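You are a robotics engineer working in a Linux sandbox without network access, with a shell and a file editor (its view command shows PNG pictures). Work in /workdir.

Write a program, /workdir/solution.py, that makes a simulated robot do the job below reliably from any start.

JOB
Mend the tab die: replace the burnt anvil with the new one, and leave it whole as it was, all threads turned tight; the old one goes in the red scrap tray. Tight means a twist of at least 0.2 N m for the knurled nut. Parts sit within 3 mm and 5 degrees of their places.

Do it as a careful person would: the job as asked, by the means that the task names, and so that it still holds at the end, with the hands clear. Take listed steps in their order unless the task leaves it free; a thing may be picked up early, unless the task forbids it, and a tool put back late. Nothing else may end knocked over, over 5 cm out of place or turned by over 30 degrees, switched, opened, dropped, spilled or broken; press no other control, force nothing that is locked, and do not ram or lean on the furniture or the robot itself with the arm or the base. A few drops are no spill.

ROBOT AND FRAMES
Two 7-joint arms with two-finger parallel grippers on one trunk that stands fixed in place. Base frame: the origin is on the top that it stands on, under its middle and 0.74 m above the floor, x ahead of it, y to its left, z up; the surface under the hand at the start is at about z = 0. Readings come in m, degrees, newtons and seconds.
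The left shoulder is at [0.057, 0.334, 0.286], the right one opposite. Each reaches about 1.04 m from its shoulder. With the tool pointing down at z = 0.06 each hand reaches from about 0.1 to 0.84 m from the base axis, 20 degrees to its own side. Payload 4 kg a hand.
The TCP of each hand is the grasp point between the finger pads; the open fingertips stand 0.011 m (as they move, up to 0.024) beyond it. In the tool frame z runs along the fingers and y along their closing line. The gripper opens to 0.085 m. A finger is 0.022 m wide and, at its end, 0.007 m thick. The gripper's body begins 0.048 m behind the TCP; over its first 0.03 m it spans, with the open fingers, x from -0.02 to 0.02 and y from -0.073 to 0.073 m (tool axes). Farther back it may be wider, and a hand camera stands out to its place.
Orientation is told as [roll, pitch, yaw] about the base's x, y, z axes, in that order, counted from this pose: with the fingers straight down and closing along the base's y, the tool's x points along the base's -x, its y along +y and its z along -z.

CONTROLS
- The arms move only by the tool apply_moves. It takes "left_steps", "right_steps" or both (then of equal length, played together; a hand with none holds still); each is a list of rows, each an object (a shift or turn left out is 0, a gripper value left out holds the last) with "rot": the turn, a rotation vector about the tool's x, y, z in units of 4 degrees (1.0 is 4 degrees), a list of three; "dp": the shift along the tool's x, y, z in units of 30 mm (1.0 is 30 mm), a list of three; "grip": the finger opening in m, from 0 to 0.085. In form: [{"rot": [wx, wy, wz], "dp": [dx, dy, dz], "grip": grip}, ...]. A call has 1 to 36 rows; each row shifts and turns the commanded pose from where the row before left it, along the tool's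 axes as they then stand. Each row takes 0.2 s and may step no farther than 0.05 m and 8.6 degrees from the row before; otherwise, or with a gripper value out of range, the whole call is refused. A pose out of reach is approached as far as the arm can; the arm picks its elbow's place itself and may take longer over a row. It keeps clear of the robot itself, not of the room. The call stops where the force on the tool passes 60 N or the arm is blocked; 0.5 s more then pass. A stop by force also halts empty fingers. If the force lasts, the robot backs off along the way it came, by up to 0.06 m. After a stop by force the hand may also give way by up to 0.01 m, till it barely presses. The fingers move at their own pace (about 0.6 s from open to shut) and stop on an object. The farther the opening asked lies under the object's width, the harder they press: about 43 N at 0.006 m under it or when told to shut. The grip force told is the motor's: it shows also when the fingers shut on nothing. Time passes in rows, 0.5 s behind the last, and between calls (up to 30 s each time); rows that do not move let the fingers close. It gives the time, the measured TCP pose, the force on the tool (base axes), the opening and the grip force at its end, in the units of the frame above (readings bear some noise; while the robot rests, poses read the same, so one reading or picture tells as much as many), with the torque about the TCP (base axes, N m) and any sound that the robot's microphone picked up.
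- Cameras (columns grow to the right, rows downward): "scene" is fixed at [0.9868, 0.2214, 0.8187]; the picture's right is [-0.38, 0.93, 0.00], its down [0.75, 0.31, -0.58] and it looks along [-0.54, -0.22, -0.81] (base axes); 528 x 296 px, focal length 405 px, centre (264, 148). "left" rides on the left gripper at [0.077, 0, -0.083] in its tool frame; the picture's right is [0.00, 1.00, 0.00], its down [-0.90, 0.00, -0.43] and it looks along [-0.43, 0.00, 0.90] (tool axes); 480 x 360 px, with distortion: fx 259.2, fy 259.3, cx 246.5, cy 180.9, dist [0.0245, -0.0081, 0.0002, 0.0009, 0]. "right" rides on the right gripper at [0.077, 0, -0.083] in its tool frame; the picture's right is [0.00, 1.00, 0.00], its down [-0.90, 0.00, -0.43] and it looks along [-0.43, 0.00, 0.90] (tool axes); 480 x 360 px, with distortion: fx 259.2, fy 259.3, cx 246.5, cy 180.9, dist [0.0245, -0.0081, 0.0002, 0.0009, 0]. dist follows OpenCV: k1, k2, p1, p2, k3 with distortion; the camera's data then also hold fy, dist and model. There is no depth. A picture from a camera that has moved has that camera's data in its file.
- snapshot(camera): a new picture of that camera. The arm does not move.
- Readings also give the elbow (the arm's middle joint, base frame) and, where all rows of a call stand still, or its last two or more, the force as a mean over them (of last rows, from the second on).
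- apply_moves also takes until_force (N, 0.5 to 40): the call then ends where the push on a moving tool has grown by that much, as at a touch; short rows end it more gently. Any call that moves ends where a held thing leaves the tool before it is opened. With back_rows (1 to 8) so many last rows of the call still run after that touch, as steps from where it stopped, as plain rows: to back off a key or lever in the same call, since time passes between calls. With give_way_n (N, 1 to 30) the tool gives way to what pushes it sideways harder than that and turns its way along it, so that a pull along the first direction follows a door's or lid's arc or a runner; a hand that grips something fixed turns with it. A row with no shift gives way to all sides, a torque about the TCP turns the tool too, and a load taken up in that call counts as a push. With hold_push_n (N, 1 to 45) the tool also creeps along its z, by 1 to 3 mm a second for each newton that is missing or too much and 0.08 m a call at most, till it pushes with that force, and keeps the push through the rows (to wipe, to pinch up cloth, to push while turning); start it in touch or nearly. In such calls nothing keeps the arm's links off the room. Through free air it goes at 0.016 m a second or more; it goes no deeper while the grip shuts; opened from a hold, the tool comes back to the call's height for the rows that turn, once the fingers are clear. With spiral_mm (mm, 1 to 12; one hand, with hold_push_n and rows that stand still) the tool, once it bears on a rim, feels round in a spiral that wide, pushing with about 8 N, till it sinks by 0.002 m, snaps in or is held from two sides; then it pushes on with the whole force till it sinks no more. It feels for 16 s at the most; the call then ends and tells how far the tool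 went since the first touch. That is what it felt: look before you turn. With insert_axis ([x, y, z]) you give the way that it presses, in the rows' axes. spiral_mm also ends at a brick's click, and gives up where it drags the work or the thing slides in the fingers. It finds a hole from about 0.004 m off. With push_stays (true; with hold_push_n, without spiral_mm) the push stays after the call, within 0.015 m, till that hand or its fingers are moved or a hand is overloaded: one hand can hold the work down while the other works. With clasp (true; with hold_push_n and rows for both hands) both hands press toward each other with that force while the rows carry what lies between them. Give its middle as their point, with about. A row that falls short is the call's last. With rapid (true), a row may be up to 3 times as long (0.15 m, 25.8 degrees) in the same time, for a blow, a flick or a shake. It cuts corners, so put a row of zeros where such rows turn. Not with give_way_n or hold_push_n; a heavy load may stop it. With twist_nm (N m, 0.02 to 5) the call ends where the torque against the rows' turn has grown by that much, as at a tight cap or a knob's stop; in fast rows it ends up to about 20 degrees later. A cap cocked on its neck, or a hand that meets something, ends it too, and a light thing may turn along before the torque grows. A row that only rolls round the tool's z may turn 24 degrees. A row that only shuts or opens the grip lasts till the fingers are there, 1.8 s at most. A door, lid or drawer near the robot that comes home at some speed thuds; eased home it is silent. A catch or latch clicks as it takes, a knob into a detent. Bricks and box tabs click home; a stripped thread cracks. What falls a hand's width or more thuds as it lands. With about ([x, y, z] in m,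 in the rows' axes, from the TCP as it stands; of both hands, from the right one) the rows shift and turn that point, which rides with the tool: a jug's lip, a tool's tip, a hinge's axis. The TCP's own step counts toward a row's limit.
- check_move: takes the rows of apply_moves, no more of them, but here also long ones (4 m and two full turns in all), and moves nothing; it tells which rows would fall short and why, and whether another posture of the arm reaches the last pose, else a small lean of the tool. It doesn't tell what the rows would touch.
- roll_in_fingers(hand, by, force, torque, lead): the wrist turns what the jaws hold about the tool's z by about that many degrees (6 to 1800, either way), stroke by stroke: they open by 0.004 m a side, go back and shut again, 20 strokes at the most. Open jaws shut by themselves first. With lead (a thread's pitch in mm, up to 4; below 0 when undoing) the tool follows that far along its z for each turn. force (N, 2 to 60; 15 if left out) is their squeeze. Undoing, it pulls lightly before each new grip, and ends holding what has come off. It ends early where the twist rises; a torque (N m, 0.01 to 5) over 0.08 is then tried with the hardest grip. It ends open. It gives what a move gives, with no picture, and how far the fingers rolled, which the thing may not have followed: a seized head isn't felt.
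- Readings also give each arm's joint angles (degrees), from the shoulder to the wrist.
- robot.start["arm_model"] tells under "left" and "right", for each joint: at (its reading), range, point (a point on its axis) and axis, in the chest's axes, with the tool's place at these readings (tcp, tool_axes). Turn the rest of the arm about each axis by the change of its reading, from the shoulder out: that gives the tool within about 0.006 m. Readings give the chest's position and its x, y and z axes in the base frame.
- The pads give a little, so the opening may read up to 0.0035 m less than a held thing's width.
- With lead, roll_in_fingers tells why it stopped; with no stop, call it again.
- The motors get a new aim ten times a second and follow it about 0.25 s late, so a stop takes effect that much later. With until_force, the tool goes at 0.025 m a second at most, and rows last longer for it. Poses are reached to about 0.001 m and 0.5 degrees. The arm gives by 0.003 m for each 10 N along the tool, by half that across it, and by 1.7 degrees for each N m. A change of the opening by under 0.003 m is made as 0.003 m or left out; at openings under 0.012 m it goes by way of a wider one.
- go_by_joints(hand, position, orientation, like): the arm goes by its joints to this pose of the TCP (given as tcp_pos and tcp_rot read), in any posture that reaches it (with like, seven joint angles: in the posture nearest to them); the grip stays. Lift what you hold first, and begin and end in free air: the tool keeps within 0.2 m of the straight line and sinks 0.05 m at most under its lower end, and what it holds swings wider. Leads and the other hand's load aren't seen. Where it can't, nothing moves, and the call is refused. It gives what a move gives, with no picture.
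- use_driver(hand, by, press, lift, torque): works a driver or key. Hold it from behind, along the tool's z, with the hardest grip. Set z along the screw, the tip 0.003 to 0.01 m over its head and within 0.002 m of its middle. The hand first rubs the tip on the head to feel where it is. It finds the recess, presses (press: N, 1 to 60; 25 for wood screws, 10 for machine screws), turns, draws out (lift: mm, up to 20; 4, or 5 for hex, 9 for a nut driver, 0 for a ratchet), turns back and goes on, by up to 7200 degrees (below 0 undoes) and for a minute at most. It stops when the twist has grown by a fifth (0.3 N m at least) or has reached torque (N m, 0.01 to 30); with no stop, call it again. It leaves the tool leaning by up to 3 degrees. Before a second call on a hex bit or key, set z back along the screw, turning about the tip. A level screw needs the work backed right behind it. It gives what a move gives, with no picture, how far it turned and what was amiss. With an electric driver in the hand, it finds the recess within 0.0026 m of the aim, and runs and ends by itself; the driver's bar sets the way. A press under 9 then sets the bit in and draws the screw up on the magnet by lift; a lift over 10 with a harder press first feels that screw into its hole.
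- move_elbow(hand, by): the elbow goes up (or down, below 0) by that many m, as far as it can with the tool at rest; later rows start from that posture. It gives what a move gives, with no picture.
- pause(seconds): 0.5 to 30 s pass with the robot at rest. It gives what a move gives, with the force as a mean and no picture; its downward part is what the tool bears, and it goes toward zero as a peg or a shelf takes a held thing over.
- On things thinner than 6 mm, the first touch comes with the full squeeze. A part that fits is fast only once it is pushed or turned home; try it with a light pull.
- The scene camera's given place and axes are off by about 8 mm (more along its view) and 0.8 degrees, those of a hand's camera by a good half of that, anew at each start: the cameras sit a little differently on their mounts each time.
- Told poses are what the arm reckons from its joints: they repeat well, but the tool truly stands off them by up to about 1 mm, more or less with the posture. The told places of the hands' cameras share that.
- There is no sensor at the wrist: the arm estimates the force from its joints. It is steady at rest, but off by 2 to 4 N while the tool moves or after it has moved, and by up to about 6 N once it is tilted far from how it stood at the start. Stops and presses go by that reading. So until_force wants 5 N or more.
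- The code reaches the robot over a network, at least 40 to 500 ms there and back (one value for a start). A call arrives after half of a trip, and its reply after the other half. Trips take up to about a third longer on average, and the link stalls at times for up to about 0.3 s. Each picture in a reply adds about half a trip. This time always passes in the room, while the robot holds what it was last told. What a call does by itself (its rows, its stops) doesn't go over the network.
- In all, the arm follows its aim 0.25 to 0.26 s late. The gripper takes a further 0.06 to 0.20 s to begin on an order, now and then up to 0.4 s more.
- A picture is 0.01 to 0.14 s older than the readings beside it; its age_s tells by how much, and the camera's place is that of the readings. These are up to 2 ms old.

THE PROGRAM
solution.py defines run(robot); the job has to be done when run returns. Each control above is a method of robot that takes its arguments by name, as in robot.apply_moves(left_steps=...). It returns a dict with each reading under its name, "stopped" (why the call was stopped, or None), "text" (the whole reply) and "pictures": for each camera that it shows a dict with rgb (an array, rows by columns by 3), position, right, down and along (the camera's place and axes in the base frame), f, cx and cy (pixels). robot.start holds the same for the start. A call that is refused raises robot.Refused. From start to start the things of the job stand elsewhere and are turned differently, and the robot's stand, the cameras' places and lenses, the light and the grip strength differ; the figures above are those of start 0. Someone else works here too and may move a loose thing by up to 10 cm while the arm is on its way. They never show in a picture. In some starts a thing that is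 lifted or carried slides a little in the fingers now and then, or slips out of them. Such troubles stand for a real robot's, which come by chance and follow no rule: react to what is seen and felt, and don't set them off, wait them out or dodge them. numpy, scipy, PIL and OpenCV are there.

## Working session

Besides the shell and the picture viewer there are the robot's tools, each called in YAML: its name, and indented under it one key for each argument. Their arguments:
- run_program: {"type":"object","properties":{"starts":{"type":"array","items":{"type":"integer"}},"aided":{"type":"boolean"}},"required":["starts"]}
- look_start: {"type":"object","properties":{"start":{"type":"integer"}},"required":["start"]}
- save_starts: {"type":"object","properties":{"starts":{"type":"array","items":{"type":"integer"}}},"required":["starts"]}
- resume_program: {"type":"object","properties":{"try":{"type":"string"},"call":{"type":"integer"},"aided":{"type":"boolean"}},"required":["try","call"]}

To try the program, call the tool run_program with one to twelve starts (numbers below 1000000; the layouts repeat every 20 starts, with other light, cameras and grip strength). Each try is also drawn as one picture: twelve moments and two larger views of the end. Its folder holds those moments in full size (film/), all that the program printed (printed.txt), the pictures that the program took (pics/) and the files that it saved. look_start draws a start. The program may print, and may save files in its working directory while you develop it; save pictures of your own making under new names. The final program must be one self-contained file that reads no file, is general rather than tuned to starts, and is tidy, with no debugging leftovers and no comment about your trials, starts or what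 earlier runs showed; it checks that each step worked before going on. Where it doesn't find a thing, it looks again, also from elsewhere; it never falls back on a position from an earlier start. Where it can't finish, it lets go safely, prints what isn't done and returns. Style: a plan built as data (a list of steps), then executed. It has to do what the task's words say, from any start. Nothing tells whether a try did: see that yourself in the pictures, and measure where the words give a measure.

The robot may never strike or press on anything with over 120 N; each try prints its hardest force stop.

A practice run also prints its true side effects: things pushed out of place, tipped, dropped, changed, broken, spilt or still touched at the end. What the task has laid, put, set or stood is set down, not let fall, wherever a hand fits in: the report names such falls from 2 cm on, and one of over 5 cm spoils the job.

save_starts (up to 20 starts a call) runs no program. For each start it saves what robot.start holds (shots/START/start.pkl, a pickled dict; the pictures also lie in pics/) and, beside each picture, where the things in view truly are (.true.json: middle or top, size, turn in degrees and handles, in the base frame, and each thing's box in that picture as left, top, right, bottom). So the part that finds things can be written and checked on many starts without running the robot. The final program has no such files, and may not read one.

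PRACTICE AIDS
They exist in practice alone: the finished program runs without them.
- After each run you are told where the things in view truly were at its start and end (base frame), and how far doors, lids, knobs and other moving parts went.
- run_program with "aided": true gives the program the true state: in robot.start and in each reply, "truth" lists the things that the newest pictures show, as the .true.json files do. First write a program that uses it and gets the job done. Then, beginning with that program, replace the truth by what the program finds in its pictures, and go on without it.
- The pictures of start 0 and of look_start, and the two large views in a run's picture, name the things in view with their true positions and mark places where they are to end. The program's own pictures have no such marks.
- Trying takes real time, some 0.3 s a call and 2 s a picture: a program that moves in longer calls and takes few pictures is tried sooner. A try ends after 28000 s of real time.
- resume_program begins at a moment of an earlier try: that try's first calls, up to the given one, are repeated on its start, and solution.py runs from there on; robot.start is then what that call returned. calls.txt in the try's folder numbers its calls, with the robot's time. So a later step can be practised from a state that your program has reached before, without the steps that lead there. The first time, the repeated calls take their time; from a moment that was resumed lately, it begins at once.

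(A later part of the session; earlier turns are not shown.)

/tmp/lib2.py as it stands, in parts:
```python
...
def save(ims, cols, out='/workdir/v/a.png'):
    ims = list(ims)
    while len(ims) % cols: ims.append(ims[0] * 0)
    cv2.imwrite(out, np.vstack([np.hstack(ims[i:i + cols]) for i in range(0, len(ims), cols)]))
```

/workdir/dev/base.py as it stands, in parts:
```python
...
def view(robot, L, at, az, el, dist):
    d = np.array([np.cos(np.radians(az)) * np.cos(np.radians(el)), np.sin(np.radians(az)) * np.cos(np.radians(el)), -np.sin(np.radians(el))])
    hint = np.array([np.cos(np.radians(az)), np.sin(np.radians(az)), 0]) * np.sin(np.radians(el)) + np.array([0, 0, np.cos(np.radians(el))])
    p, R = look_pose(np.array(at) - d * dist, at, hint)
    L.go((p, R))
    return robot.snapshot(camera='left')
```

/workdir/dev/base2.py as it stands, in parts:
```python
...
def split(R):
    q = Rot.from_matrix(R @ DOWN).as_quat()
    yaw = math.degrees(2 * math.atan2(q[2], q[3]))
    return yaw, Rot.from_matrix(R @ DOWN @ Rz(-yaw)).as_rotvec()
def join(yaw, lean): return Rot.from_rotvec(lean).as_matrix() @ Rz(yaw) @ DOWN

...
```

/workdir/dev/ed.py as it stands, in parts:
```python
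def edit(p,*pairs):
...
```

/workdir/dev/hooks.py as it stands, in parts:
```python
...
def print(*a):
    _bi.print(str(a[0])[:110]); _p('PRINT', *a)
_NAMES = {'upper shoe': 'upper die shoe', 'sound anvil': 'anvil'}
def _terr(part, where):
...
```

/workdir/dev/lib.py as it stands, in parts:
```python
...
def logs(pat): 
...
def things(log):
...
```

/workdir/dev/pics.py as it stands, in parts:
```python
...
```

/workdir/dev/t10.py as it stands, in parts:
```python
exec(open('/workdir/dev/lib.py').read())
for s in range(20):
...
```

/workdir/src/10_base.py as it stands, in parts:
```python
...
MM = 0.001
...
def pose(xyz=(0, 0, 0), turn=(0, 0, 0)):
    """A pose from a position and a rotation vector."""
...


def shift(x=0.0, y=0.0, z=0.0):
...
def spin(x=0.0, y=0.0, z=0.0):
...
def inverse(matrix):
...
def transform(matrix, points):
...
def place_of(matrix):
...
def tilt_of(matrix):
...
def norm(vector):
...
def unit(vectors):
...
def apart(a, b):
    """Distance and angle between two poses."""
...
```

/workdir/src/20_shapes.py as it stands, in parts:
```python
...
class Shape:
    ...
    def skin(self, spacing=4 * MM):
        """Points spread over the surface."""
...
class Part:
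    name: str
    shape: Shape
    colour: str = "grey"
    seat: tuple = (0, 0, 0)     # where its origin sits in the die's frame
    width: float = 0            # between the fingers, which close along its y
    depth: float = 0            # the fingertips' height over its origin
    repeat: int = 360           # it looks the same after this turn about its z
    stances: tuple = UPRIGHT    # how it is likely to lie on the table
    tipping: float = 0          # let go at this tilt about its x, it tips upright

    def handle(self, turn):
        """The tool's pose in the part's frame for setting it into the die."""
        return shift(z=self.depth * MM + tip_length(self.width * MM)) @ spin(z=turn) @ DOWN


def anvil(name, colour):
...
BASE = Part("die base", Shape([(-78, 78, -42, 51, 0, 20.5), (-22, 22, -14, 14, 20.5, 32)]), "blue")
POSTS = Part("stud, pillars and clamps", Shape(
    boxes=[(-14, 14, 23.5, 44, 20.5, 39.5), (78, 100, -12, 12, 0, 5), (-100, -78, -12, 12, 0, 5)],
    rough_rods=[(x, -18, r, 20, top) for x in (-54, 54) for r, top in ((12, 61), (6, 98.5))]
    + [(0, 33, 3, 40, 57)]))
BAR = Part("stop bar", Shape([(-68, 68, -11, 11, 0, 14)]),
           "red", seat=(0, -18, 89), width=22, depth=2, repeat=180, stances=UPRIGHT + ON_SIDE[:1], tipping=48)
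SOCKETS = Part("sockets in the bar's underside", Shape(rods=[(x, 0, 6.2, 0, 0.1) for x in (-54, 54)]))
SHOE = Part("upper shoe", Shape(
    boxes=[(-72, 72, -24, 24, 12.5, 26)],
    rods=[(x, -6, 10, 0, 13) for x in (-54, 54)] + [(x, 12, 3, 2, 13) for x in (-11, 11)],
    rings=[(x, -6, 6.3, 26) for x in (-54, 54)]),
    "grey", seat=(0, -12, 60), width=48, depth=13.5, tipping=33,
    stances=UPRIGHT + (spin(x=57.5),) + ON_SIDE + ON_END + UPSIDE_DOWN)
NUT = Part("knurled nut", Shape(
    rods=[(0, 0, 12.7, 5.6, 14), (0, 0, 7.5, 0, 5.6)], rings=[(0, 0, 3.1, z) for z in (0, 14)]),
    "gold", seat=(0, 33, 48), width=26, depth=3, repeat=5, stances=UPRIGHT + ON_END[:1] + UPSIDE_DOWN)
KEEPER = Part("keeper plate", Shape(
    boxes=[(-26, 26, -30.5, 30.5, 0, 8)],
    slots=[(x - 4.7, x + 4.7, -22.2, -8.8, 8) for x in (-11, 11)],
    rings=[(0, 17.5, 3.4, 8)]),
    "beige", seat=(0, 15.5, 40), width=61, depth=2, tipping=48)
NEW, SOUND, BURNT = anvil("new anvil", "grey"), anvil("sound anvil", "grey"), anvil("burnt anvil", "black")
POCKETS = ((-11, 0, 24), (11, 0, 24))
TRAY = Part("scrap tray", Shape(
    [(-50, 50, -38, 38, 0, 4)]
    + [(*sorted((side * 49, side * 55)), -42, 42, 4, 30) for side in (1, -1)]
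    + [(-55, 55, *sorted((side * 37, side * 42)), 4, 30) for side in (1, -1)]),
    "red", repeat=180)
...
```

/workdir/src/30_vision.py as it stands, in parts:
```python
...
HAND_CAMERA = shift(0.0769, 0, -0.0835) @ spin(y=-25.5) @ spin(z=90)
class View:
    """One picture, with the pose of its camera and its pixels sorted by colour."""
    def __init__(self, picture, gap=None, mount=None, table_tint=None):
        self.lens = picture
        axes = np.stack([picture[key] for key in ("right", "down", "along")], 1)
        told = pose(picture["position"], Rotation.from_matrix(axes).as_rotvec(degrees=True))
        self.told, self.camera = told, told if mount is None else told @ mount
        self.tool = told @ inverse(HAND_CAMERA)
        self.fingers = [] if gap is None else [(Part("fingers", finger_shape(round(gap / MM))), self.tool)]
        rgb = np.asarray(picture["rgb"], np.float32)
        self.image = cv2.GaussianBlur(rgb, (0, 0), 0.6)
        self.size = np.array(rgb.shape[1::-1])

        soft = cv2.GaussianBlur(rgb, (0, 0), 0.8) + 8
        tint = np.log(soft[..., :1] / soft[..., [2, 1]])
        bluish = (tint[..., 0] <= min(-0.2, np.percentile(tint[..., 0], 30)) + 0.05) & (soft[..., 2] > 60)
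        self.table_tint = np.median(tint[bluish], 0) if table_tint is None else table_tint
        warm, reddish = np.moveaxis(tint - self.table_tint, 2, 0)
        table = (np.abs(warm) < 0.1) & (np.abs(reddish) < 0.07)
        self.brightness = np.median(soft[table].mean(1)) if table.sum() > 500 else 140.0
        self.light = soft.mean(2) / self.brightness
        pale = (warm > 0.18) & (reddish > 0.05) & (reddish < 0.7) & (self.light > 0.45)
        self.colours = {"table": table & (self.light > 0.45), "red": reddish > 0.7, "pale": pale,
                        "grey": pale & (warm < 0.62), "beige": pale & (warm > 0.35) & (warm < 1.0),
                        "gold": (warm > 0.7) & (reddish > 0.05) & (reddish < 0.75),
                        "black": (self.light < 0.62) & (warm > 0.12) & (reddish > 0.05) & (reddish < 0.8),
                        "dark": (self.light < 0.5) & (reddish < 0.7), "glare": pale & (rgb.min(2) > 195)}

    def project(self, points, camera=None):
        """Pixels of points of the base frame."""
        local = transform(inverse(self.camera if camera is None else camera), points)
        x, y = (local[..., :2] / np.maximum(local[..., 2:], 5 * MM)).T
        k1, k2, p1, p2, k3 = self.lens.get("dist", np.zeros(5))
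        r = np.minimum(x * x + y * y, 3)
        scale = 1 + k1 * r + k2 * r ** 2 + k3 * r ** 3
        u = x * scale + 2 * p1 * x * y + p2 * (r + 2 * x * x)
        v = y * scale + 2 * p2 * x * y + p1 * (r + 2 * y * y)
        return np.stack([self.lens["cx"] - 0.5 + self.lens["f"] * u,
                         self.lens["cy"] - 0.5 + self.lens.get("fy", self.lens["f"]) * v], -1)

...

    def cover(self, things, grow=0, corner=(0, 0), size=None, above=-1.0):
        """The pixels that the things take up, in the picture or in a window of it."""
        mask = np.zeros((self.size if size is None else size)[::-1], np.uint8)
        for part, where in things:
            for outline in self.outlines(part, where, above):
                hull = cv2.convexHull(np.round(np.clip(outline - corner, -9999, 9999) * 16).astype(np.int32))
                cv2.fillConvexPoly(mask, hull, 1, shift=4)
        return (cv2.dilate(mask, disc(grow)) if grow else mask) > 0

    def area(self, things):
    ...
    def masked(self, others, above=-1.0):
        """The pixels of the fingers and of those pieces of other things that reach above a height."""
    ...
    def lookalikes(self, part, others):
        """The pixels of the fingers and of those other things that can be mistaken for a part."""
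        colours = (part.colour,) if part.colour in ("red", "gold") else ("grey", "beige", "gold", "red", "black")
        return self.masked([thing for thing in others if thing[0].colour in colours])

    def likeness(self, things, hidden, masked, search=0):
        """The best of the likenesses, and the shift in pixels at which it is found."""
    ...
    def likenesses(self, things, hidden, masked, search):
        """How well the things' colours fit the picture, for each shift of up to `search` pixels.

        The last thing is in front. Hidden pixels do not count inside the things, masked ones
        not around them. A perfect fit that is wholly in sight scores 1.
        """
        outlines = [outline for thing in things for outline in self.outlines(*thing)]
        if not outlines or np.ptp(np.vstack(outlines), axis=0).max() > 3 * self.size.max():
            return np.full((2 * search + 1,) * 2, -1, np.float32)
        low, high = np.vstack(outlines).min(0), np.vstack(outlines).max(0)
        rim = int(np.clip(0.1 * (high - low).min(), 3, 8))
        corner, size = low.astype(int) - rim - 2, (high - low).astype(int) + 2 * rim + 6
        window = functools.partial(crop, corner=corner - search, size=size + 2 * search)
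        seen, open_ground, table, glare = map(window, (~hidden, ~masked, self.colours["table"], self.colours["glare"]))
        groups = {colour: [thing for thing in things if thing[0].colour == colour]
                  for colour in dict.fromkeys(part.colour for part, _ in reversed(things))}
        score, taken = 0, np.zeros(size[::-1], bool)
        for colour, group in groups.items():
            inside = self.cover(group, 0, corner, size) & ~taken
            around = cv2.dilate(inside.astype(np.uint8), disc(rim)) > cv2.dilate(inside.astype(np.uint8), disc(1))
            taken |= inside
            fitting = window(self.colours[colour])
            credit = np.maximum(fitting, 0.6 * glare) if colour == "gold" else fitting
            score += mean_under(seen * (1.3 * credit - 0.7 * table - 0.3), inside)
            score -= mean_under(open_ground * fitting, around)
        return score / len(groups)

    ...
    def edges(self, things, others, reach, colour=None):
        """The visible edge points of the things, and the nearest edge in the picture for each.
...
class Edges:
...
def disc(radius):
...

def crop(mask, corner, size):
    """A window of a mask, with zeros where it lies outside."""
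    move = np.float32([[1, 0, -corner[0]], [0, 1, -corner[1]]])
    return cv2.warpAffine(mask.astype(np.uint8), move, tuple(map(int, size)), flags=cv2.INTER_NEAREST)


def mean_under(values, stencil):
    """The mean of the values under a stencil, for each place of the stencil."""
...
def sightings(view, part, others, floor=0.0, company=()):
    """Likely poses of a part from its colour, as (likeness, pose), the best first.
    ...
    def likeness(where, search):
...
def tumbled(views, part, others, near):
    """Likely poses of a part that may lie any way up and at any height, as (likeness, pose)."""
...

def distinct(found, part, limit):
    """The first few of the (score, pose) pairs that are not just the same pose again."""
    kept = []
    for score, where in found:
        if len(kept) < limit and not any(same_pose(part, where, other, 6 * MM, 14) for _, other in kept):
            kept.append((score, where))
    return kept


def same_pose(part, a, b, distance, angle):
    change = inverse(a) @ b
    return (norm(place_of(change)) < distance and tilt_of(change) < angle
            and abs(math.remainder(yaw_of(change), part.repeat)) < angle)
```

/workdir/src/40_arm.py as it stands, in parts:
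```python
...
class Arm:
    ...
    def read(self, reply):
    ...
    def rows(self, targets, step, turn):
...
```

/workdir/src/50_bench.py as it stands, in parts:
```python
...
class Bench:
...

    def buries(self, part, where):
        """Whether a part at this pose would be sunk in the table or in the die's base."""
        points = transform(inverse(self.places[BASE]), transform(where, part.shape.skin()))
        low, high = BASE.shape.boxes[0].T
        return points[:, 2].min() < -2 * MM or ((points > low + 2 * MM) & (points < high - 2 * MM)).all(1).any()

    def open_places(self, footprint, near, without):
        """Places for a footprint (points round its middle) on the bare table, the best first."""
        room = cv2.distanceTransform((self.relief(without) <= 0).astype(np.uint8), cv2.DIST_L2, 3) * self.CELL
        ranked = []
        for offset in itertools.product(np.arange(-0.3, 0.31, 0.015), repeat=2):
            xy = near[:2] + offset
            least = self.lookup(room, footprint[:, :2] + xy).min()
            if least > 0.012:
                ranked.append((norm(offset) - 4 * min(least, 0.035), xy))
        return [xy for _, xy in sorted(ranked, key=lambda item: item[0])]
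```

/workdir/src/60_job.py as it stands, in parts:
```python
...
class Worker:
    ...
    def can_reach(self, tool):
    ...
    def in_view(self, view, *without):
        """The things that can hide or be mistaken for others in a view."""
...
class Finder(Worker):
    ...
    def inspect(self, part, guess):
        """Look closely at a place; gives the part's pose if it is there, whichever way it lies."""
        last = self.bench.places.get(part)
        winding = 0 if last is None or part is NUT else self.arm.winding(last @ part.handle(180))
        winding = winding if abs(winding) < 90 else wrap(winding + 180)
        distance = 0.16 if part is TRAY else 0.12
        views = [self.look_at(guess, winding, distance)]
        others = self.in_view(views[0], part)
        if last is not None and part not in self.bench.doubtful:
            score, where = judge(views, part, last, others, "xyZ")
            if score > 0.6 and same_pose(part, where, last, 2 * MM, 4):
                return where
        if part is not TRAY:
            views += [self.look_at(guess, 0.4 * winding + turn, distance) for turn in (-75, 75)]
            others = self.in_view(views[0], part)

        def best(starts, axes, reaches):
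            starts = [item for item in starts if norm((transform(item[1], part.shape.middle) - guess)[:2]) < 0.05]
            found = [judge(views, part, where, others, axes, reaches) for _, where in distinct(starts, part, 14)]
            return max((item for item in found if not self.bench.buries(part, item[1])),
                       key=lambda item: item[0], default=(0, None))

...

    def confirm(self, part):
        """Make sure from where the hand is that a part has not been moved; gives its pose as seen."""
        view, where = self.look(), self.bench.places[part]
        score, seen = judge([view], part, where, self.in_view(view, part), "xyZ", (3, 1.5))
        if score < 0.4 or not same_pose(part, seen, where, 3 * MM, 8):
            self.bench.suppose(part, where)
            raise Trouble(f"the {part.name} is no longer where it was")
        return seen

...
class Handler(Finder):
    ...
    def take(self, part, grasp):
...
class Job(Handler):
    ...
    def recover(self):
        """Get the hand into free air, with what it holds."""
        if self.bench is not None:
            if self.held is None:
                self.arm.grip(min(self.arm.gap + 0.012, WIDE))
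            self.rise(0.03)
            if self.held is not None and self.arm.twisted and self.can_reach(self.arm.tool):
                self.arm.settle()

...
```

```bash
cd /workdir && cat > /tmp/e2.py <<'E'
exec(open('/workdir/dev/ed.py').read())
edit('src/60_job.py',
(' and self.arm.twisted and self.can_reach(self.arm.tool):', ' and self.arm.twisted:'),
(('''        def best(starts, axes, reaches):''', '''    def confirm('''), '''        return locate(views, part, others, guess, last)

'''),
('''            others = self.in_view(views[0], part)

        return locate''', '''        return locate'''),
)
edit('src/50_bench.py', (('    def buries(', '    def open_places('), ''))
edit('src/30_vision.py',
('''    def cover(self, things, grow=0, corner=(0, 0), size=None, above=-1.0):
        """The pixels that the things take up, in the picture or in a window of it."""
        mask = np.zeros((self.size if size is None else size)[::-1], np.uint8)
        for part, where in things:
            for outline in self.outlines(part, where, above):
                hull = cv2.convexHull(np.round(np.clip(outline - corner, -9999, 9999) * 16).astype(np.int32))
                cv2.fillConvexPoly(mask, hull, 1, shift=4)
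        return (cv2.dilate(mask, disc(grow)) if grow else mask) > 0
''', '''    def mirrors(self, part, where):
        """The outlines of those polished faces of a part in which the camera sees the table."""
        corners = transform(where, part.shape.solids[0]).reshape(2, 2, 2, -1) if part.polished else None
        for axis, side in itertools.product(range(3 * part.polished), (0, 1)):
            face, normal = corners.take(side, axis).reshape(4, 3), where[:3, axis] * (2 * side - 1)
            sight = unit(face.mean(0) - place_of(self.camera))
            if sight @ normal < 0 and sight[2] - 2 * (sight @ normal) * normal[2] < 0.25:
                yield self.project(face)

    def cover(self, things, grow=0, corner=(0, 0), size=None, above=-1.0):
        """The pixels that the things take up, in the picture or in a window of it."""
        outlines = [outline for thing in things for outline in self.outlines(*thing, above)]
        mask = painted(outlines, corner, self.size if size is None else size)
        return (cv2.dilate(mask, disc(grow)) if grow else mask) > 0
'''),
('''            score += mean_under(seen * (1.3 * credit - 0.7 * table - 0.3), inside)
''', '''            mirror = painted([face for thing in group for face in self.mirrors(*thing)], corner, size)
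            score += mean_under(seen * (1.3 * credit - 0.7 * table - 0.3), inside * (1 - MIRROR_K * mirror))
'''),
('''def crop(mask''', '''MIRROR_K = 0.95


def painted(outlines, corner, size):
    """A window of a picture with the outlines filled in."""
    mask = np.zeros(size[::-1], np.uint8)
    for outline in outlines:
        hull = cv2.convexHull(np.round(np.clip(outline - corner, -9999, 9999) * 16).astype(np.int32))
        cv2.fillConvexPoly(mask, hull, 1, shift=4)
    return mask


def crop(mask'''),
('''def distinct(found''', '''def sunk(part, where, others):
    """Whether a part at this pose would be sunk in the table or in the die's base."""
    points = transform(inverse(dict(others)[BASE]), transform(where, part.shape.skin()))
    low, high = BASE.shape.boxes[0].T
    return points[:, 2].min() < -2 * MM or ((points > low + 2 * MM) & (points < high - 2 * MM)).all(1).any()


def bar_side_up(views, where):
    """Of the bar's two poses with this outline, the one whose sockets lie where the pictures show them."""
    def evidence(where):
        return sum((view.edges([(SOCKETS, where)], [(BAR, where)], 2).strengths - 0.5).sum() for view in views)

    return max(where, where @ shift(z=2 * BAR.shape.middle[2]) @ spin(x=180), key=evidence)


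def locate(views, part, others, near, last):
    """The pose of a part that is near a place, whichever way it lies; None if the views do not show it."""
    def best(starts, axes, reaches):
        starts = [item for item in starts if norm((transform(item[1], part.shape.middle) - near)[:2]) < 0.05]
        found = [judge(views, part, where, others, axes, reaches) for _, where in distinct(starts, part, 14)]
        return max((item for item in found if not sunk(part, item[1], others)),
                   key=lambda item: item[0], default=(0, None))

    starts = [] if last is None else [(1, last)]
    starts += sorted((item for view in views for item in sightings(view, part, others)), key=lambda item: -item[0])
    score, where = best(starts, "xyZ", (4, 2, 1.5))
    if part is not TRAY:
        starts = [(1, start) for start in (last, where) if start is not None]
        if score < 0.62:
            starts += tumbled(views, part, others, near)
        free_score, free = best(starts, "xyzXYZ", (8, 4, 2, 1.5))
        if free_score > max(score + 0.05, 0.55) and not (score > 0.5 and same_pose(part, free, where, 2 * MM, 3)):
            score, where = free_score, free
    if score <= 0.5:
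        return None
    return bar_side_up(views, where) if part is BAR else where


def distinct(found'''),
)
edit('src/20_shapes.py',
('''tips upright
''', '''tips upright
    polished: bool = False      # whether its body mirrors what is round it
'''),
('depth=13.5, tipping=33,', 'depth=13.5, tipping=33, polished=True,'))
E
python /tmp/e2.py && ./build.sh hooks && cat > dev/t9.py <<'E'
# offline test of locate() on logged view triples
exec(open('/workdir/dev/lib.py').read())
P = {p.name: p for p in (BASE, POSTS, BAR, SHOE, NUT, KEEPER, NEW, BURNT, SOUND, TRAY)}
N = {'upper shoe': 'upper die shoe', 'sound anvil': 'anvil'}
V = '-v' in sys.argv
_fit, _judge = fit, judge; R = []
def fit(*a, **k):
    r = _fit(*a, **k); R.append(r[1]); return r
def case(run, idx, name):
    global judge
    part = P[name]; log = next(logs(run))[1]; E = [log[i] for i in idx]
    views = [View(e['pic'], e['gap'], e['mount'], e['tint']) for e in E]
    others = [(P[n], w) for n, w in E[0]['places'].items() if n != part.name]
    t = next(t for e in E for t in e['truth'] if t['name'] == N.get(part.name, part.name))
    mid = (part.shape.corners.min(0) + part.shape.corners.max(0)) / 2; rows = []
    def judge(views, part, w, others, axes, *a):
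        s, w = _judge(views, part, w, others, axes, *a)
        rows.append((s, R[-1], norm(transform(w, mid) - t['centre']) * 1000, tilt_of(w), len(axes))); return s, w
    near = views[0].tool @ shift(0, 0, 0.12); t0 = time.time()
    w = locate(views, part, others, place_of(near), None)
    res = 'NONE' if w is None else f'err {norm(transform(w, mid) - t["centre"]) * 1000:.1f} tilt {tilt_of(w):.0f}'
    good = [r for r in rows if r[2] < 3 and min(abs(r[3] - t['tilt']), abs(180 - r[3] - t['tilt']) if part in (BAR, KEEPER) else 99) < 5]; bad = [r for r in rows if r not in good and r[2] > 4]
    f = lambda rs: '%.2f (s %.2f e %.0f t %.0f a%d)' % max(rs) if rs else '-'
    return f"{run[:3]}_{run[9:]} {idx[0]} {name[-6:]} true {t['tilt']} | {res} | good {f(good)} bad {f(bad)} | {time.time() - t0:.0f}s"
def _c(a): return case(*a)
CASES = [(r, (i, i + 1, i + 2), n) for r, i, n in eval(open('/workdir/dev/cases.py').read())]
if __name__ == '__main__':
    import multiprocessing as mp; cv2.setNumThreads(1)
    sel = [c for c in CASES if len(sys.argv) < 2 or sys.argv[1] in c[2] + c[0]]
    with mp.Pool(min(len(sel), mp.cpu_count())) as p:
        for r in p.imap(_c, sel): print(r, flush=True)
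E
nproc; python - <<'E'
exec(open('/workdir/dev/lib.py').read())
# find triples: three consecutive pictures, empty hand, all pointing at the same spot
names={'upper die shoe':'upper shoe','stop bar':'stop bar','knurled nut':'knurled nut','keeper plate':'keeper plate','new anvil':'new anvil','burnt anvil':'burnt anvil'}
out=[]
for pat in ('017*','018*','019*','02[0-3]*'):
  for run,log in logs(pat):
    seen=set()
    for i in range(len(log)-2):
        E=log[i:i+3]
        if any(e['held'] or e['mount'] is None for e in E): continue
        T=[pose(e['pic']['position'],Rotation.from_matrix(np.stack([e['pic'][k] for k in ('right','down','along')],1)).as_rotvec(degrees=True))@inverse(HAND_CAMERA) for e in E]
        pts=[place_of(t@shift(0,0,0.12)) for t in T]
        if max(norm((p-pts[0])[:2]) for p in pts)>0.012 or min(apart(T[a],T[b])[1] for a,b in ((0,1),(1,2),(0,2)))<20: continue
        c=[t for t in E[0]['truth'] or [] if t['name'] in names and norm((np.array(t['centre'])-pts[0])[:2])<0.04 and t['tilt']>3]
        for t in c:
            key=(t['name'],tuple(np.round(np.array(t['centre'])*300)))
            if key in seen: continue
            seen.add(key); out.append((run,i,names[t['name']])); print(run,i,t['name'],t['tilt'],t['centre'][2],E[0]['tag'][:25])
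open('/workdir/dev/cases.py','w').write(repr(out))
E
```

```text
1709 solution.py
2
017_start0 53 new anvil 55 0.038 set the new anvil in its 
017_start1 43 new anvil 48 0.038 set the new anvil in its 
017_start3 33 burnt anvil 52 0.04 put the burnt anvil in th
017_start4 7 new anvil 90 0.007 find the new anvil
018_start0 28 burnt anvil 17 0.04 put the burnt anvil in th
018_start1 53 keeper plate 180 0.044 put back the keeper plate
018_start3 46 keeper plate 180 0.044 put back the keeper plate
018_start3 57 knurled nut 180 0.055 turn the knurled nut tigh
018_start3 67 knurled nut 90 0.013 turn the knurled nut tigh
018_start4 7 new anvil 90 0.007 find the new anvil
018_start10 7 new anvil 90 0.01 find the new anvil
023_start8 61 upper die shoe 173 0.016 put back the upper shoe
023_start8 66 upper die shoe 180 0.013 put back the upper shoe
023_start8 71 upper die shoe 90 0.072 put back the upper shoe
023_start13 13 stop bar 58 0.062 take off the stop bar
023_start14 53 knurled nut 90 0.013 turn the knurled nut tigh
023_start15 34 burnt anvil 90 0.01 put the burnt anvil in th
023_start15 39 burnt anvil 90 0.01 put the burnt anvil in th
023_start15 72 upper die shoe 58 0.021 put back the upper shoe
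023_start16 16 upper die shoe 58 0.021 take off the upper shoe
023_start17 16 upper die shoe 33 0.044 take off the upper shoe
023_start18 30 burnt anvil 90 0.01 put the burnt anvil in th
```

```bash
cd /workdir && export OMP_NUM_THREADS=1 OPENBLAS_NUM_THREADS=1 && timeout 560 python dev/t9.py
```

```text
017_0 53  anvil true 55 | err 2.4 tilt 65 | good - bad 0.67 (s 0.53 e 7 t 124 a6) | 8s
017_1 43  anvil true 48 | err 1.7 tilt 47 | good 0.80 (s 0.75 e 2 t 47 a6) bad 0.71 (s 0.65 e 5 t 69 a6) | 8s
017_3 33  anvil true 52 | err 0.6 tilt 51 | good 0.64 (s 0.62 e 1 t 51 a6) bad 0.60 (s 0.52 e 5 t 130 a6) | 7s
017_4 7  anvil true 90 | err 1.1 tilt 90 | good 0.77 (s 0.70 e 1 t 89 a6) bad 0.54 (s 0.40 e 9 t 0 a3) | 3s
018_0 28  anvil true 17 | err 0.8 tilt 16 | good 0.61 (s 0.72 e 1 t 16 a6) bad 0.58 (s 0.59 e 4 t 169 a6) | 7s
018_1 53  plate true 180 | err 0.9 tilt 179 | good 0.93 (s 0.88 e 1 t 179 a6) bad 0.61 (s 0.39 e 9 t 14 a6) | 16s
018_3 46  plate true 180 | err 0.5 tilt 180 | good 0.93 (s 0.90 e 1 t 180 a6) bad 0.61 (s 0.39 e 9 t 14 a6) | 15s
018_3 57 ed nut true 180 | err 6.4 tilt 9 | good 0.76 (s 0.72 e 1 t 179 a6) bad 0.77 (s 0.73 e 6 t 9 a6) | 3s
018_3 67 ed nut true 90 | err 1.0 tilt 90 | good 0.70 (s 0.74 e 1 t 90 a6) bad 0.46 (s 0.43 e 4 t 90 a3) | 1s
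018_4 7  anvil true 90 | err 1.2 tilt 90 | good 0.73 (s 0.66 e 1 t 90 a6) bad 0.52 (s 0.36 e 9 t 0 a3) | 3s
018_10 7  anvil true 90 | err 1.2 tilt 90 | good 0.75 (s 0.72 e 1 t 94 a6) bad 0.55 (s 0.44 e 5 t 180 a3) | 2s
023_8 61 r shoe true 173 | err 1.4 tilt 173 | good 0.60 (s 0.55 e 1 t 173 a6) bad 0.69 (s 0.72 e 12 t 7 a6) | 35s
023_8 66 r shoe true 180 | err 1.1 tilt 180 | good 0.61 (s 0.56 e 1 t 179 a6) bad 0.71 (s 0.76 e 12 t 1 a6) | 37s
023_8 71 r shoe true 90 | err 1.5 tilt 90 | good 0.70 (s 0.66 e 1 t 90 a6) bad 0.56 (s 0.52 e 12 t 90 a6) | 34s
023_13 13 op bar true 58 | NONE | good - bad 0.76 (s 0.63 e 6 t 59 a6) | 13s
023_14 53 ed nut true 90 | err 0.9 tilt 90 | good 0.68 (s 0.70 e 1 t 91 a6) bad 0.47 (s 0.56 e 5 t 90 a3) | 1s
023_15 34  anvil true 90 | err 0.4 tilt 90 | good 0.58 (s 0.74 e 0 t 90 a6) bad 0.37 (s 0.44 e 5 t 151 a6) | 6s
023_15 39  anvil true 90 | err 0.7 tilt 90 | good 0.59 (s 0.73 e 1 t 91 a6) bad 0.38 (s 0.56 e 6 t 167 a6) | 7s
023_15 72 r shoe true 58 | err 0.6 tilt 58 | good 0.80 (s 0.80 e 1 t 58 a6) bad 0.28 (s 0.16 e 14 t 90 a3) | 12s
023_16 16 r shoe true 58 | err 0.7 tilt 58 | good 0.62 (s 0.72 e 1 t 58 a6) bad 0.48 (s 0.38 e 5 t 87 a6) | 36s
023_17 16 r shoe true 33 | NONE | good - bad 0.51 (s 0.18 e 41 t 100 a6) | 30s
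023_18 30  anvil true 90 | NONE | good 0.43 (s 0.70 e 1 t 92 a6) bad 0.17 (s 0.29 e 6 t 0 a3) | 3s
```

```bash
cd /workdir && python dev/pics.py 3 0.9 023_start13:13,14,15 023_start17:16,17,18 023_start18:30,31,32
```

```text
(no output)
```

View /workdir/v/a.png

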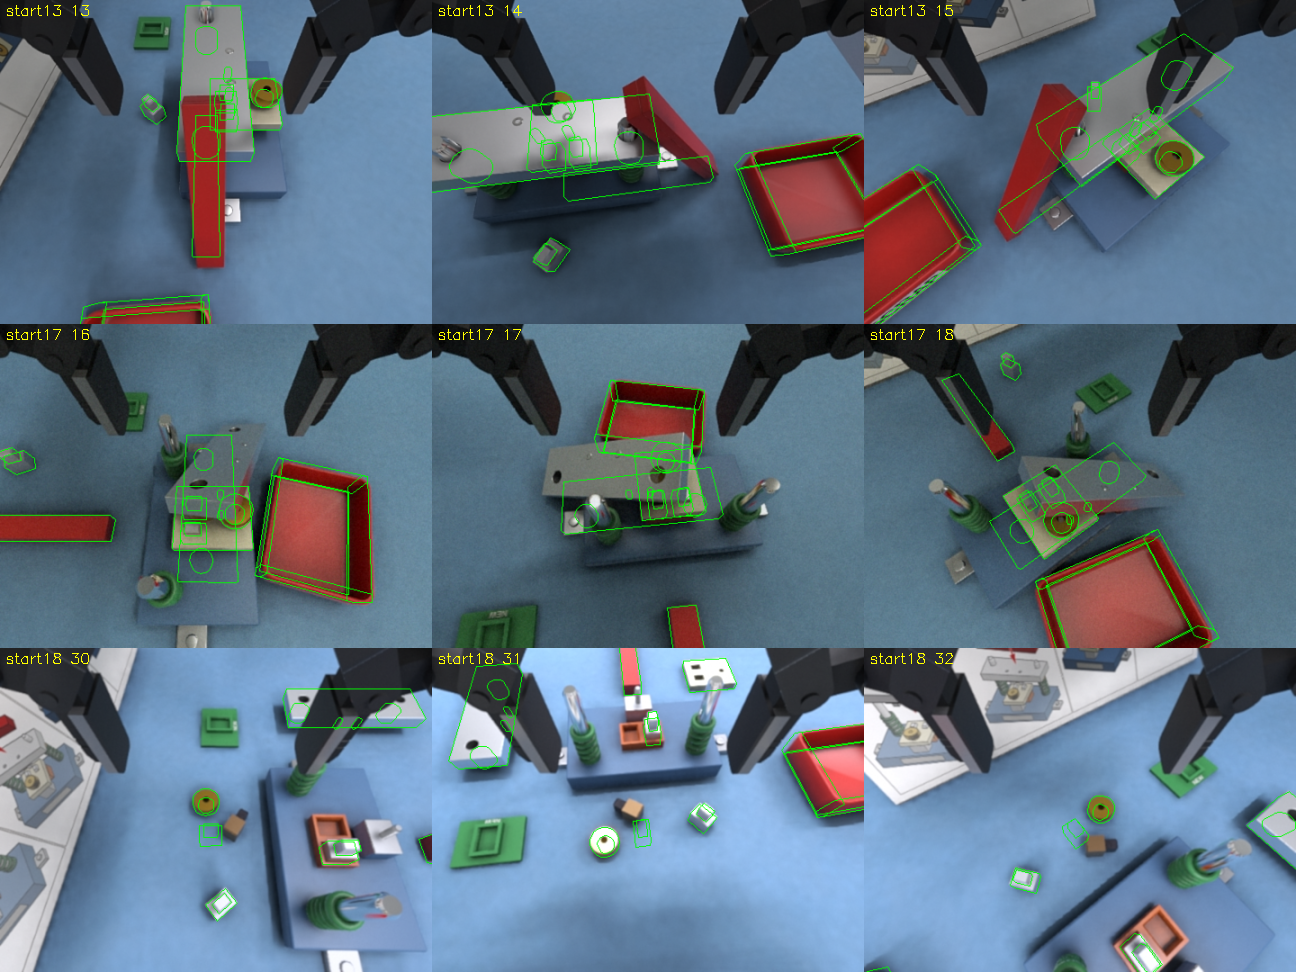

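```bash
cd /workdir && python - <<'E'
exec(open('/workdir/dev/lib.py').read())
def tints(v, e, c, r):
    soft = cv2.GaussianBlur(np.asarray(e['pic']['rgb'],np.float32),(0,0),0.8)+8
    t = np.log(soft[...,:1]/soft[...,[2,1]]) - v.table_tint
    u,w = v.project(np.array(c)).round().astype(int)
    if not (10<u<470 and 10<w<350): return None
    return t[w-r:w+r+1,u-r:u+r+1].reshape(-1,2).mean(0), v.light[w-r:w+r+1,u-r:u+r+1].mean()
for run,log in logs('0[12][83]*'):
    out=[]
    for i,e in enumerate(log):
        t=next((t for t in e['truth'] or [] if t['name']=='burnt anvil'),None)
        if t and e['mount'] is not None and not e['held'] and abs(t['tilt']-90)<3:
            v=View(e['pic'],e['gap'],e['mount'],e['tint']); r=tints(v,e,t['centre'],1)
            if r and len(out)<7: out.append('%.2f %.2f L%.2f'%(*r[0],r[1]))
    if out: print(run,' | '.join(out))
for name,dz,off in (('knurled nut',0.007,0.008),('keeper plate',0.004,0.0)):
  out=[]
  for run,log in logs('023*'):
    for i,e in enumerate(log[20:60:13]):
        t=next((t for t in e['truth'] or [] if t['name']==name),None)
        if t and e['mount'] is not None and not e['held']:
            v=View(e['pic'],e['gap'],e['mount'],e['tint']); r=tints(v,e,np.add(t['centre'],[off,0,dz]),1)
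            if r: out.append('%.2f %.2f L%.2f'%(*r[0],r[1]))
  print(name,' | '.join(out))
E
```

```text
Traceback (most recent call last):
  File "<stdin>", line 12, in <module>
KeyError: 'mount'
```

```bash
cd /workdir && python - <<'E'
exec(open('/workdir/dev/lib.py').read())
def tints(v, e, c, r):
    soft = cv2.GaussianBlur(np.asarray(e['pic']['rgb'],np.float32),(0,0),0.8)+8
    t = np.log(soft[...,:1]/soft[...,[2,1]]) - v.table_tint
    u,w = v.project(np.array(c)).round().astype(int)
    if not (10<u<470 and 10<w<350): return None
    return t[w-r:w+r+1,u-r:u+r+1].reshape(-1,2).mean(0), v.light[w-r:w+r+1,u-r:u+r+1].mean()
for run,log in itertools.chain(logs('018*'),logs('02*')):
    out=[]
    for i,e in enumerate(log):
        t=next((t for t in e['truth'] or [] if t['name']=='burnt anvil'),None)
        if t and e['mount'] is not None and not e['held'] and abs(t['tilt']-90)<3:
            v=View(e['pic'],e['gap'],e['mount'],e['tint']); r=tints(v,e,t['centre'],1)
            if r and len(out)<6: out.append('%.2f %.2f L%.2f'%(*r[0],r[1]))
    if out: print(run,' | '.join(out))
for name,dz,off in (('knurled nut',0.007,0.008),('keeper plate',0.004,0.0)):
  out=[]
  for run,log in logs('023*'):
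    for i,e in enumerate(log[20:60:13]):
        t=next((t for t in e['truth'] or [] if t['name']==name),None)
        if t and e['mount'] is not None and not e['held']:
            v=View(e['pic'],e['gap'],e['mount'],e['tint']); r=tints(v,e,np.add(t['centre'],[off,0,dz]),1)
            if r: out.append('%.2f %.2f L%.2f'%(*r[0],r[1]))
  print(name,' | '.join(out))
E
```

```text
023_start15 0.82 0.42 L0.40 | 0.81 0.44 L0.27 | 0.87 0.46 L0.45 | 0.42 0.30 L0.28 | 0.93 0.46 L0.63 | 0.93 0.47 L0.89
023_start18 0.97 0.47 L0.78 | 0.92 0.45 L1.04 | 0.96 0.47 L0.70 | 0.97 0.47 L0.79 | 0.93 0.46 L1.03 | 0.96 0.48 L0.69
knurled nut 1.72 0.52 L0.73 | 1.73 0.51 L0.81 | 1.76 0.50 L0.59 | 1.71 0.51 L0.60 | 1.73 0.52 L0.83 | 1.63 0.49 L1.28 | 1.72 0.49 L0.65 | 1.69 0.47 L0.50 | 0.11 0.05 L0.48 | 1.60 0.42 L1.19 | 1.69 0.51 L0.70 | 0.36 0.22 L0.53 | 1.44 0.48 L0.61 | 0.43 0.23 L0.77 | 0.43 0.23 L0.98 | 0.45 0.25 L1.07 | 1.67 0.50 L0.62 | 0.57 0.24 L1.62 | 1.48 0.47 L1.11
keeper plate 0.68 0.30 L0.80 | 0.63 0.30 L1.74 | 0.65 0.30 L1.35 | 0.66 0.30 L1.04 | 0.66 0.30 L0.78 | 0.64 0.30 L1.61 | 0.64 0.29 L0.83 | 0.64 0.29 L0.96 | 0.60 0.29 L1.60 | 0.64 0.30 L1.07 | 0.73 0.33 L1.12 | 0.36 0.22 L0.67 | 0.97 0.40 L0.41 | 0.88 0.40 L0.52 | 0.44 0.23 L0.99 | 0.53 0.28 L0.82 | 0.64 0.29 L0.86 | 0.52 0.25 L1.44 | 0.53 0.26 L1.64 | 0.48 0.25 L1.83
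```

```bash
cd /workdir && export OMP_NUM_THREADS=1 OPENBLAS_NUM_THREADS=1 && python dev/t8.py '023*' 'burnt anvil' | tail -4; cat > /tmp/e3.py <<'E'
exec(open('/workdir/dev/ed.py').read())
edit('src/30_vision.py',
(('''        self.colours = {''', '''    def project('''), '''        black = (self.light < 0.62) & (warm > 0.12) & (reddish > 0.05) & (reddish < 0.8)
        brown = (warm > 0.78) & (warm < 1.25) & (reddish > 0.38) & (reddish < 0.6)
        self.colours = {"table": table & (self.light > 0.45), "red": reddish > 0.7, "pale": pale,
                        "grey": pale & (warm < 0.62), "beige": pale & (warm > 0.35) & (warm < 1.0),
                        "gold": (warm > 0.7) & (reddish > 0.05) & (reddish < 0.75), "scorched": black | brown,
                        "dark": (self.light < 0.5) & (reddish < 0.7) | brown, "glare": pale & (rgb.min(2) > 195)}

'''),
('''        colours = (part.colour,) if part.colour in ("red", "gold") else ("grey", "beige", "gold", "red", "black")
        return self.masked([thing for thing in others if thing[0].colour in colours])
''', '''        if part.colour in ("red", "gold"):
            return self.masked([thing for thing in others if thing[0].colour == part.colour])
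        return self.masked([thing for thing in others if thing[0] is not BASE])
'''),
(('''            mirror = painted(''', '''            score -= mean_under(open'''), '''            plain = 1.3 * credit - 0.7 * table - 0.3
            score += mean_under(seen * plain, inside)
            mirror = painted([face for thing in group for face in self.mirrors(*thing)], corner, size) & inside
            if mirror.any():
                score += mean_under(seen * (0.45 + 0.55 * credit - plain), mirror) * mirror.sum() / inside.sum()
'''),
('''MIRROR_K = 0.95


''', ''),
('''        free_score, free = best(starts, "xyzXYZ", (8, 4, 2, 1.5))
''', '''        free_score, free = best(starts, "xyzXYZ", (8, 4, 2, 1.5))
'''),
(('''def locate(''', '''def distinct('''), '''def nudged(part, where):
    """Poses round a pose, shifted along each of the part's axes and turned about each."""
    middle = shift(*part.shape.middle)
    sizes = np.clip(np.ptp(part.shape.corners, axis=0) / 6, 3 * MM, 8 * MM)
    nudges = [pose(xyz=step) for step in np.diag(sizes)] + [pose(turn=step) for step in 14 * np.eye(3)]
    return [where @ middle @ move @ inverse(middle) for nudge in nudges for move in (nudge, inverse(nudge))]


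def locate(views, part, others, near, last):
    """The pose of a part that is near a place, whichever way it lies; None if the views do not show it."""
    def best(starts, axes, reaches):
        starts = [where for where in starts if norm((transform(where, part.shape.middle) - near)[:2]) < 0.06]
        found = [judge(views, part, where, others, axes, reaches) for where in starts]
        return max(((score - 20 * max(sunk(part, where, others) - 2 * MM, 0), where) for score, where in found),
                   key=lambda item: item[0], default=(0, None))

    known = [] if last is None else [last]
    score, where = best(known + distinct([item for view in views for item in sightings(view, part, others)], part),
                        "xyZ", (4, 2, 1.5))
    if part is not TRAY:
        starts = known + ([] if where is None else [where])
        if score < 0.66:
            starts += distinct(tumbled(views, part, others, near), part)
        free_score, free = best(starts, "xyzXYZ", (8, 4, 2, 1.5))
        for _ in range(3):
            if free_score > 0.35 and score < 0.66:
                free_score, free = max((free_score, free), best(nudged(part, free), "xyzXYZ", (6, 3, 1.5)),
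                                       key=lambda item: item[0])
        if free_score > max(score + 0.05, 0.55) and not (score > 0.5 and same_pose(part, free, where, 2 * MM, 3)):
            score, where = free_score, free
    if score <= 0.5:
        return None
    return bar_side_up(views, where) if part is BAR else where


'''),
(('''def sunk(''', '''def bar_side_up('''), '''def sunk(part, where, others):
    """How deep a part at this pose would be sunk in the table or in the die's base."""
    points = transform(inverse(dict(others)[BASE]), transform(where, part.shape.skin()))
    low, high = BASE.shape.boxes[0].T
    return max(-points[:, 2].min(), np.minimum(points - low, high - points).min(1).max())


'''),
(('''def distinct(''', '''def same_pose('''), '''def distinct(found, part):
    """The best few poses of the (score, pose) pairs, without those that are just the same again."""
    kept = []
    for _, where in sorted(found, key=lambda item: -item[0]):
        if len(kept) < 14 and not any(same_pose(part, where, other, 6 * MM, 14) for other in kept):
            kept.append(where)
    return kept


'''),
)
edit('src/20_shapes.py', ('anvil("burnt anvil", "black")', 'anvil("burnt anvil", "scorched")'))
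E
python /tmp/e3.py && ./build.sh hooks && python dev/t8.py '023*' 'burnt anvil' | tail -4; timeout 520 python dev/t9.py
```

```text
023_start18 22 take off the keeper plate 0.41 False
023_start18 23 take off the keeper plate 0.37 False
0 32 score [0.14 0.37 0.65] err [0.11 0.39] [0.83 0.58]
1 8 score [0.38 0.41 0.56] err [-0.34  0.62] [0.88 0.78]
1723 solution.py
023_start18 22 take off the keeper plate 0.41 False
023_start18 23 take off the keeper plate 0.37 False
0 32 score [0.14 0.37 0.7 ] err [0.11 0.39] [0.83 0.58]
1 8 score [0.38 0.41 0.56] err [-0.34  0.62] [0.88 0.78]
017_0 53  anvil true 55 | err 1.0 tilt 59 | good 0.80 (s 0.73 e 1 t 59 a6) bad 0.78 (s 0.64 e 37 t 169 a6) | 11s
017_1 43  anvil true 48 | err 1.7 tilt 47 | good 0.81 (s 0.76 e 2 t 47 a6) bad 0.75 (s 0.59 e 40 t 155 a6) | 11s
017_3 33  anvil true 52 | err 1.6 tilt 55 | good 0.72 (s 0.61 e 2 t 55 a6) bad 0.67 (s 0.59 e 8 t 138 a6) | 9s
017_4 7  anvil true 90 | err 1.1 tilt 90 | good 0.77 (s 0.70 e 1 t 89 a6) bad 0.54 (s 0.40 e 9 t 0 a3) | 3s
018_0 28  anvil true 17 | err 0.9 tilt 16 | good 0.73 (s 0.73 e 1 t 16 a6) bad 0.69 (s 0.58 e 5 t 165 a6) | 9s
018_1 53  plate true 180 | err 0.9 tilt 179 | good 0.93 (s 0.88 e 1 t 179 a6) bad 0.61 (s 0.39 e 9 t 14 a6) | 15s
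018_3 46  plate true 180 | err 0.5 tilt 180 | good 0.93 (s 0.90 e 1 t 180 a6) bad 0.68 (s 0.58 e 4 t 179 a6) | 16s
018_3 57 ed nut true 180 | err 6.4 tilt 9 | good 0.76 (s 0.72 e 1 t 179 a6) bad 0.77 (s 0.73 e 6 t 9 a6) | 5s
018_3 67 ed nut true 90 | err 1.0 tilt 90 | good 0.70 (s 0.74 e 1 t 90 a6) bad 0.46 (s 0.43 e 4 t 90 a3) | 1s
018_4 7  anvil true 90 | err 1.2 tilt 90 | good 0.73 (s 0.66 e 1 t 90 a6) bad 0.52 (s 0.36 e 9 t 0 a3) | 2s
018_10 7  anvil true 90 | err 1.2 tilt 90 | good 0.75 (s 0.72 e 1 t 94 a6) bad 0.55 (s 0.44 e 5 t 180 a3) | 2s
023_8 61 r shoe true 173 | err 1.4 tilt 174 | good 0.61 (s 0.55 e 1 t 174 a6) bad 0.47 (s 0.42 e 6 t 172 a6) | 50s
023_8 66 r shoe true 180 | err 1.1 tilt 180 | good 0.61 (s 0.56 e 1 t 179 a6) bad 0.71 (s 0.76 e 12 t 1 a6) | 50s
023_8 71 r shoe true 90 | NONE | good - bad 0.35 (s 0.14 e 40 t 52 a6) | 43s
023_13 13 op bar true 58 | err 1.3 tilt 59 | good 0.88 (s 0.82 e 1 t 59 a6) bad 0.77 (s 0.65 e 5 t 59 a6) | 19s
023_14 53 ed nut true 90 | err 0.9 tilt 90 | good 0.68 (s 0.70 e 1 t 91 a6) bad 0.47 (s 0.56 e 5 t 90 a3) | 2s
023_15 34  anvil true 90 | err 0.4 tilt 90 | good 0.75 (s 0.74 e 0 t 90 a6) bad 0.51 (s 0.40 e 5 t 0 a3) | 2s
023_15 39  anvil true 90 | err 0.7 tilt 90 | good 0.75 (s 0.74 e 1 t 91 a6) bad 0.49 (s 0.35 e 5 t 0 a3) | 2s
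023_15 72 r shoe true 58 | err 0.6 tilt 58 | good 0.76 (s 0.80 e 1 t 58 a6) bad 0.31 (s 0.17 e 12 t 58 a3) | 15s
023_16 16 r shoe true 58 | err 0.7 tilt 58 | good 0.67 (s 0.72 e 1 t 58 a6) bad 0.45 (s 0.35 e 7 t 58 a6) | 49s
023_17 16 r shoe true 33 | NONE | good - bad 0.50 (s 0.21 e 43 t 126 a6) | 37s
023_18 30  anvil true 90 | err 0.7 tilt 90 | good 0.68 (s 0.68 e 1 t 90 a3) bad 0.46 (s 0.31 e 5 t 0 a3) | 3s
```

```bash
cd /workdir && export OMP_NUM_THREADS=1 OPENBLAS_NUM_THREADS=1 && cat > /tmp/t10.py <<'E'
exec(open('/workdir/dev/t9.py').read().split("if __name__")[0])
ims=[]
for run, i, j in (('023_start8', 71, 71), ('023_start17', 16, 19)):
    log = next(logs(run))[1]; E = log[i:i+3]; part = SHOE
    views = [View(e['pic'], e['gap'], e['mount'], e['tint']) for e in E]
    others = [(P[n], w) for n, w in E[0]['places'].items() if n != part.name]
    true = log[j]['places'][part.name]
    s, true = judge(views, part, true, others, 'xyzXYZ'); print(run, 'true', s, R[-1], tilt_of(true), transform(true, part.shape.middle), place_of(views[0].tool @ shift(0,0,0.12)))
    for v in views:
        m = v.lookalikes(part, others); print('  like', v.likeness([(part, true)], m, m)[0])
        im = v.lens['rgb'][..., ::-1].copy(); im[v.colours['grey']] = (255,255,255); im[m] //= 3
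        for o in v.outlines(part, true)[:1]: cv2.polylines(im, [cv2.convexHull(o.astype(np.int32))], True, (0, 255, 0), 1)
        for o in v.mirrors(part, true): cv2.polylines(im, [cv2.convexHull(o.astype(np.int32))], True, (0, 0, 255), 1)
        ims.append(cv2.resize(im, None, fx=0.9, fy=0.9))
save(ims, 3)
E
python /tmp/t10.py
```

```text
023_start8 true 0.6652720031382668 0.6588060969595171 89.93922284399575 [0.43 0.4  0.07] [0.43 0.4  0.07]
  like 0.6641655564308167
  like 0.5633825063705444
  like 0.5870941281318665
023_start17 true 0.13560604391476488 0.17778042501585448 1.42965004354912 [0.48 0.04 0.02] [0.48 0.04 0.02]
  like -0.14316783845424652
  like -0.0661294013261795
  like -0.07940894365310669
```

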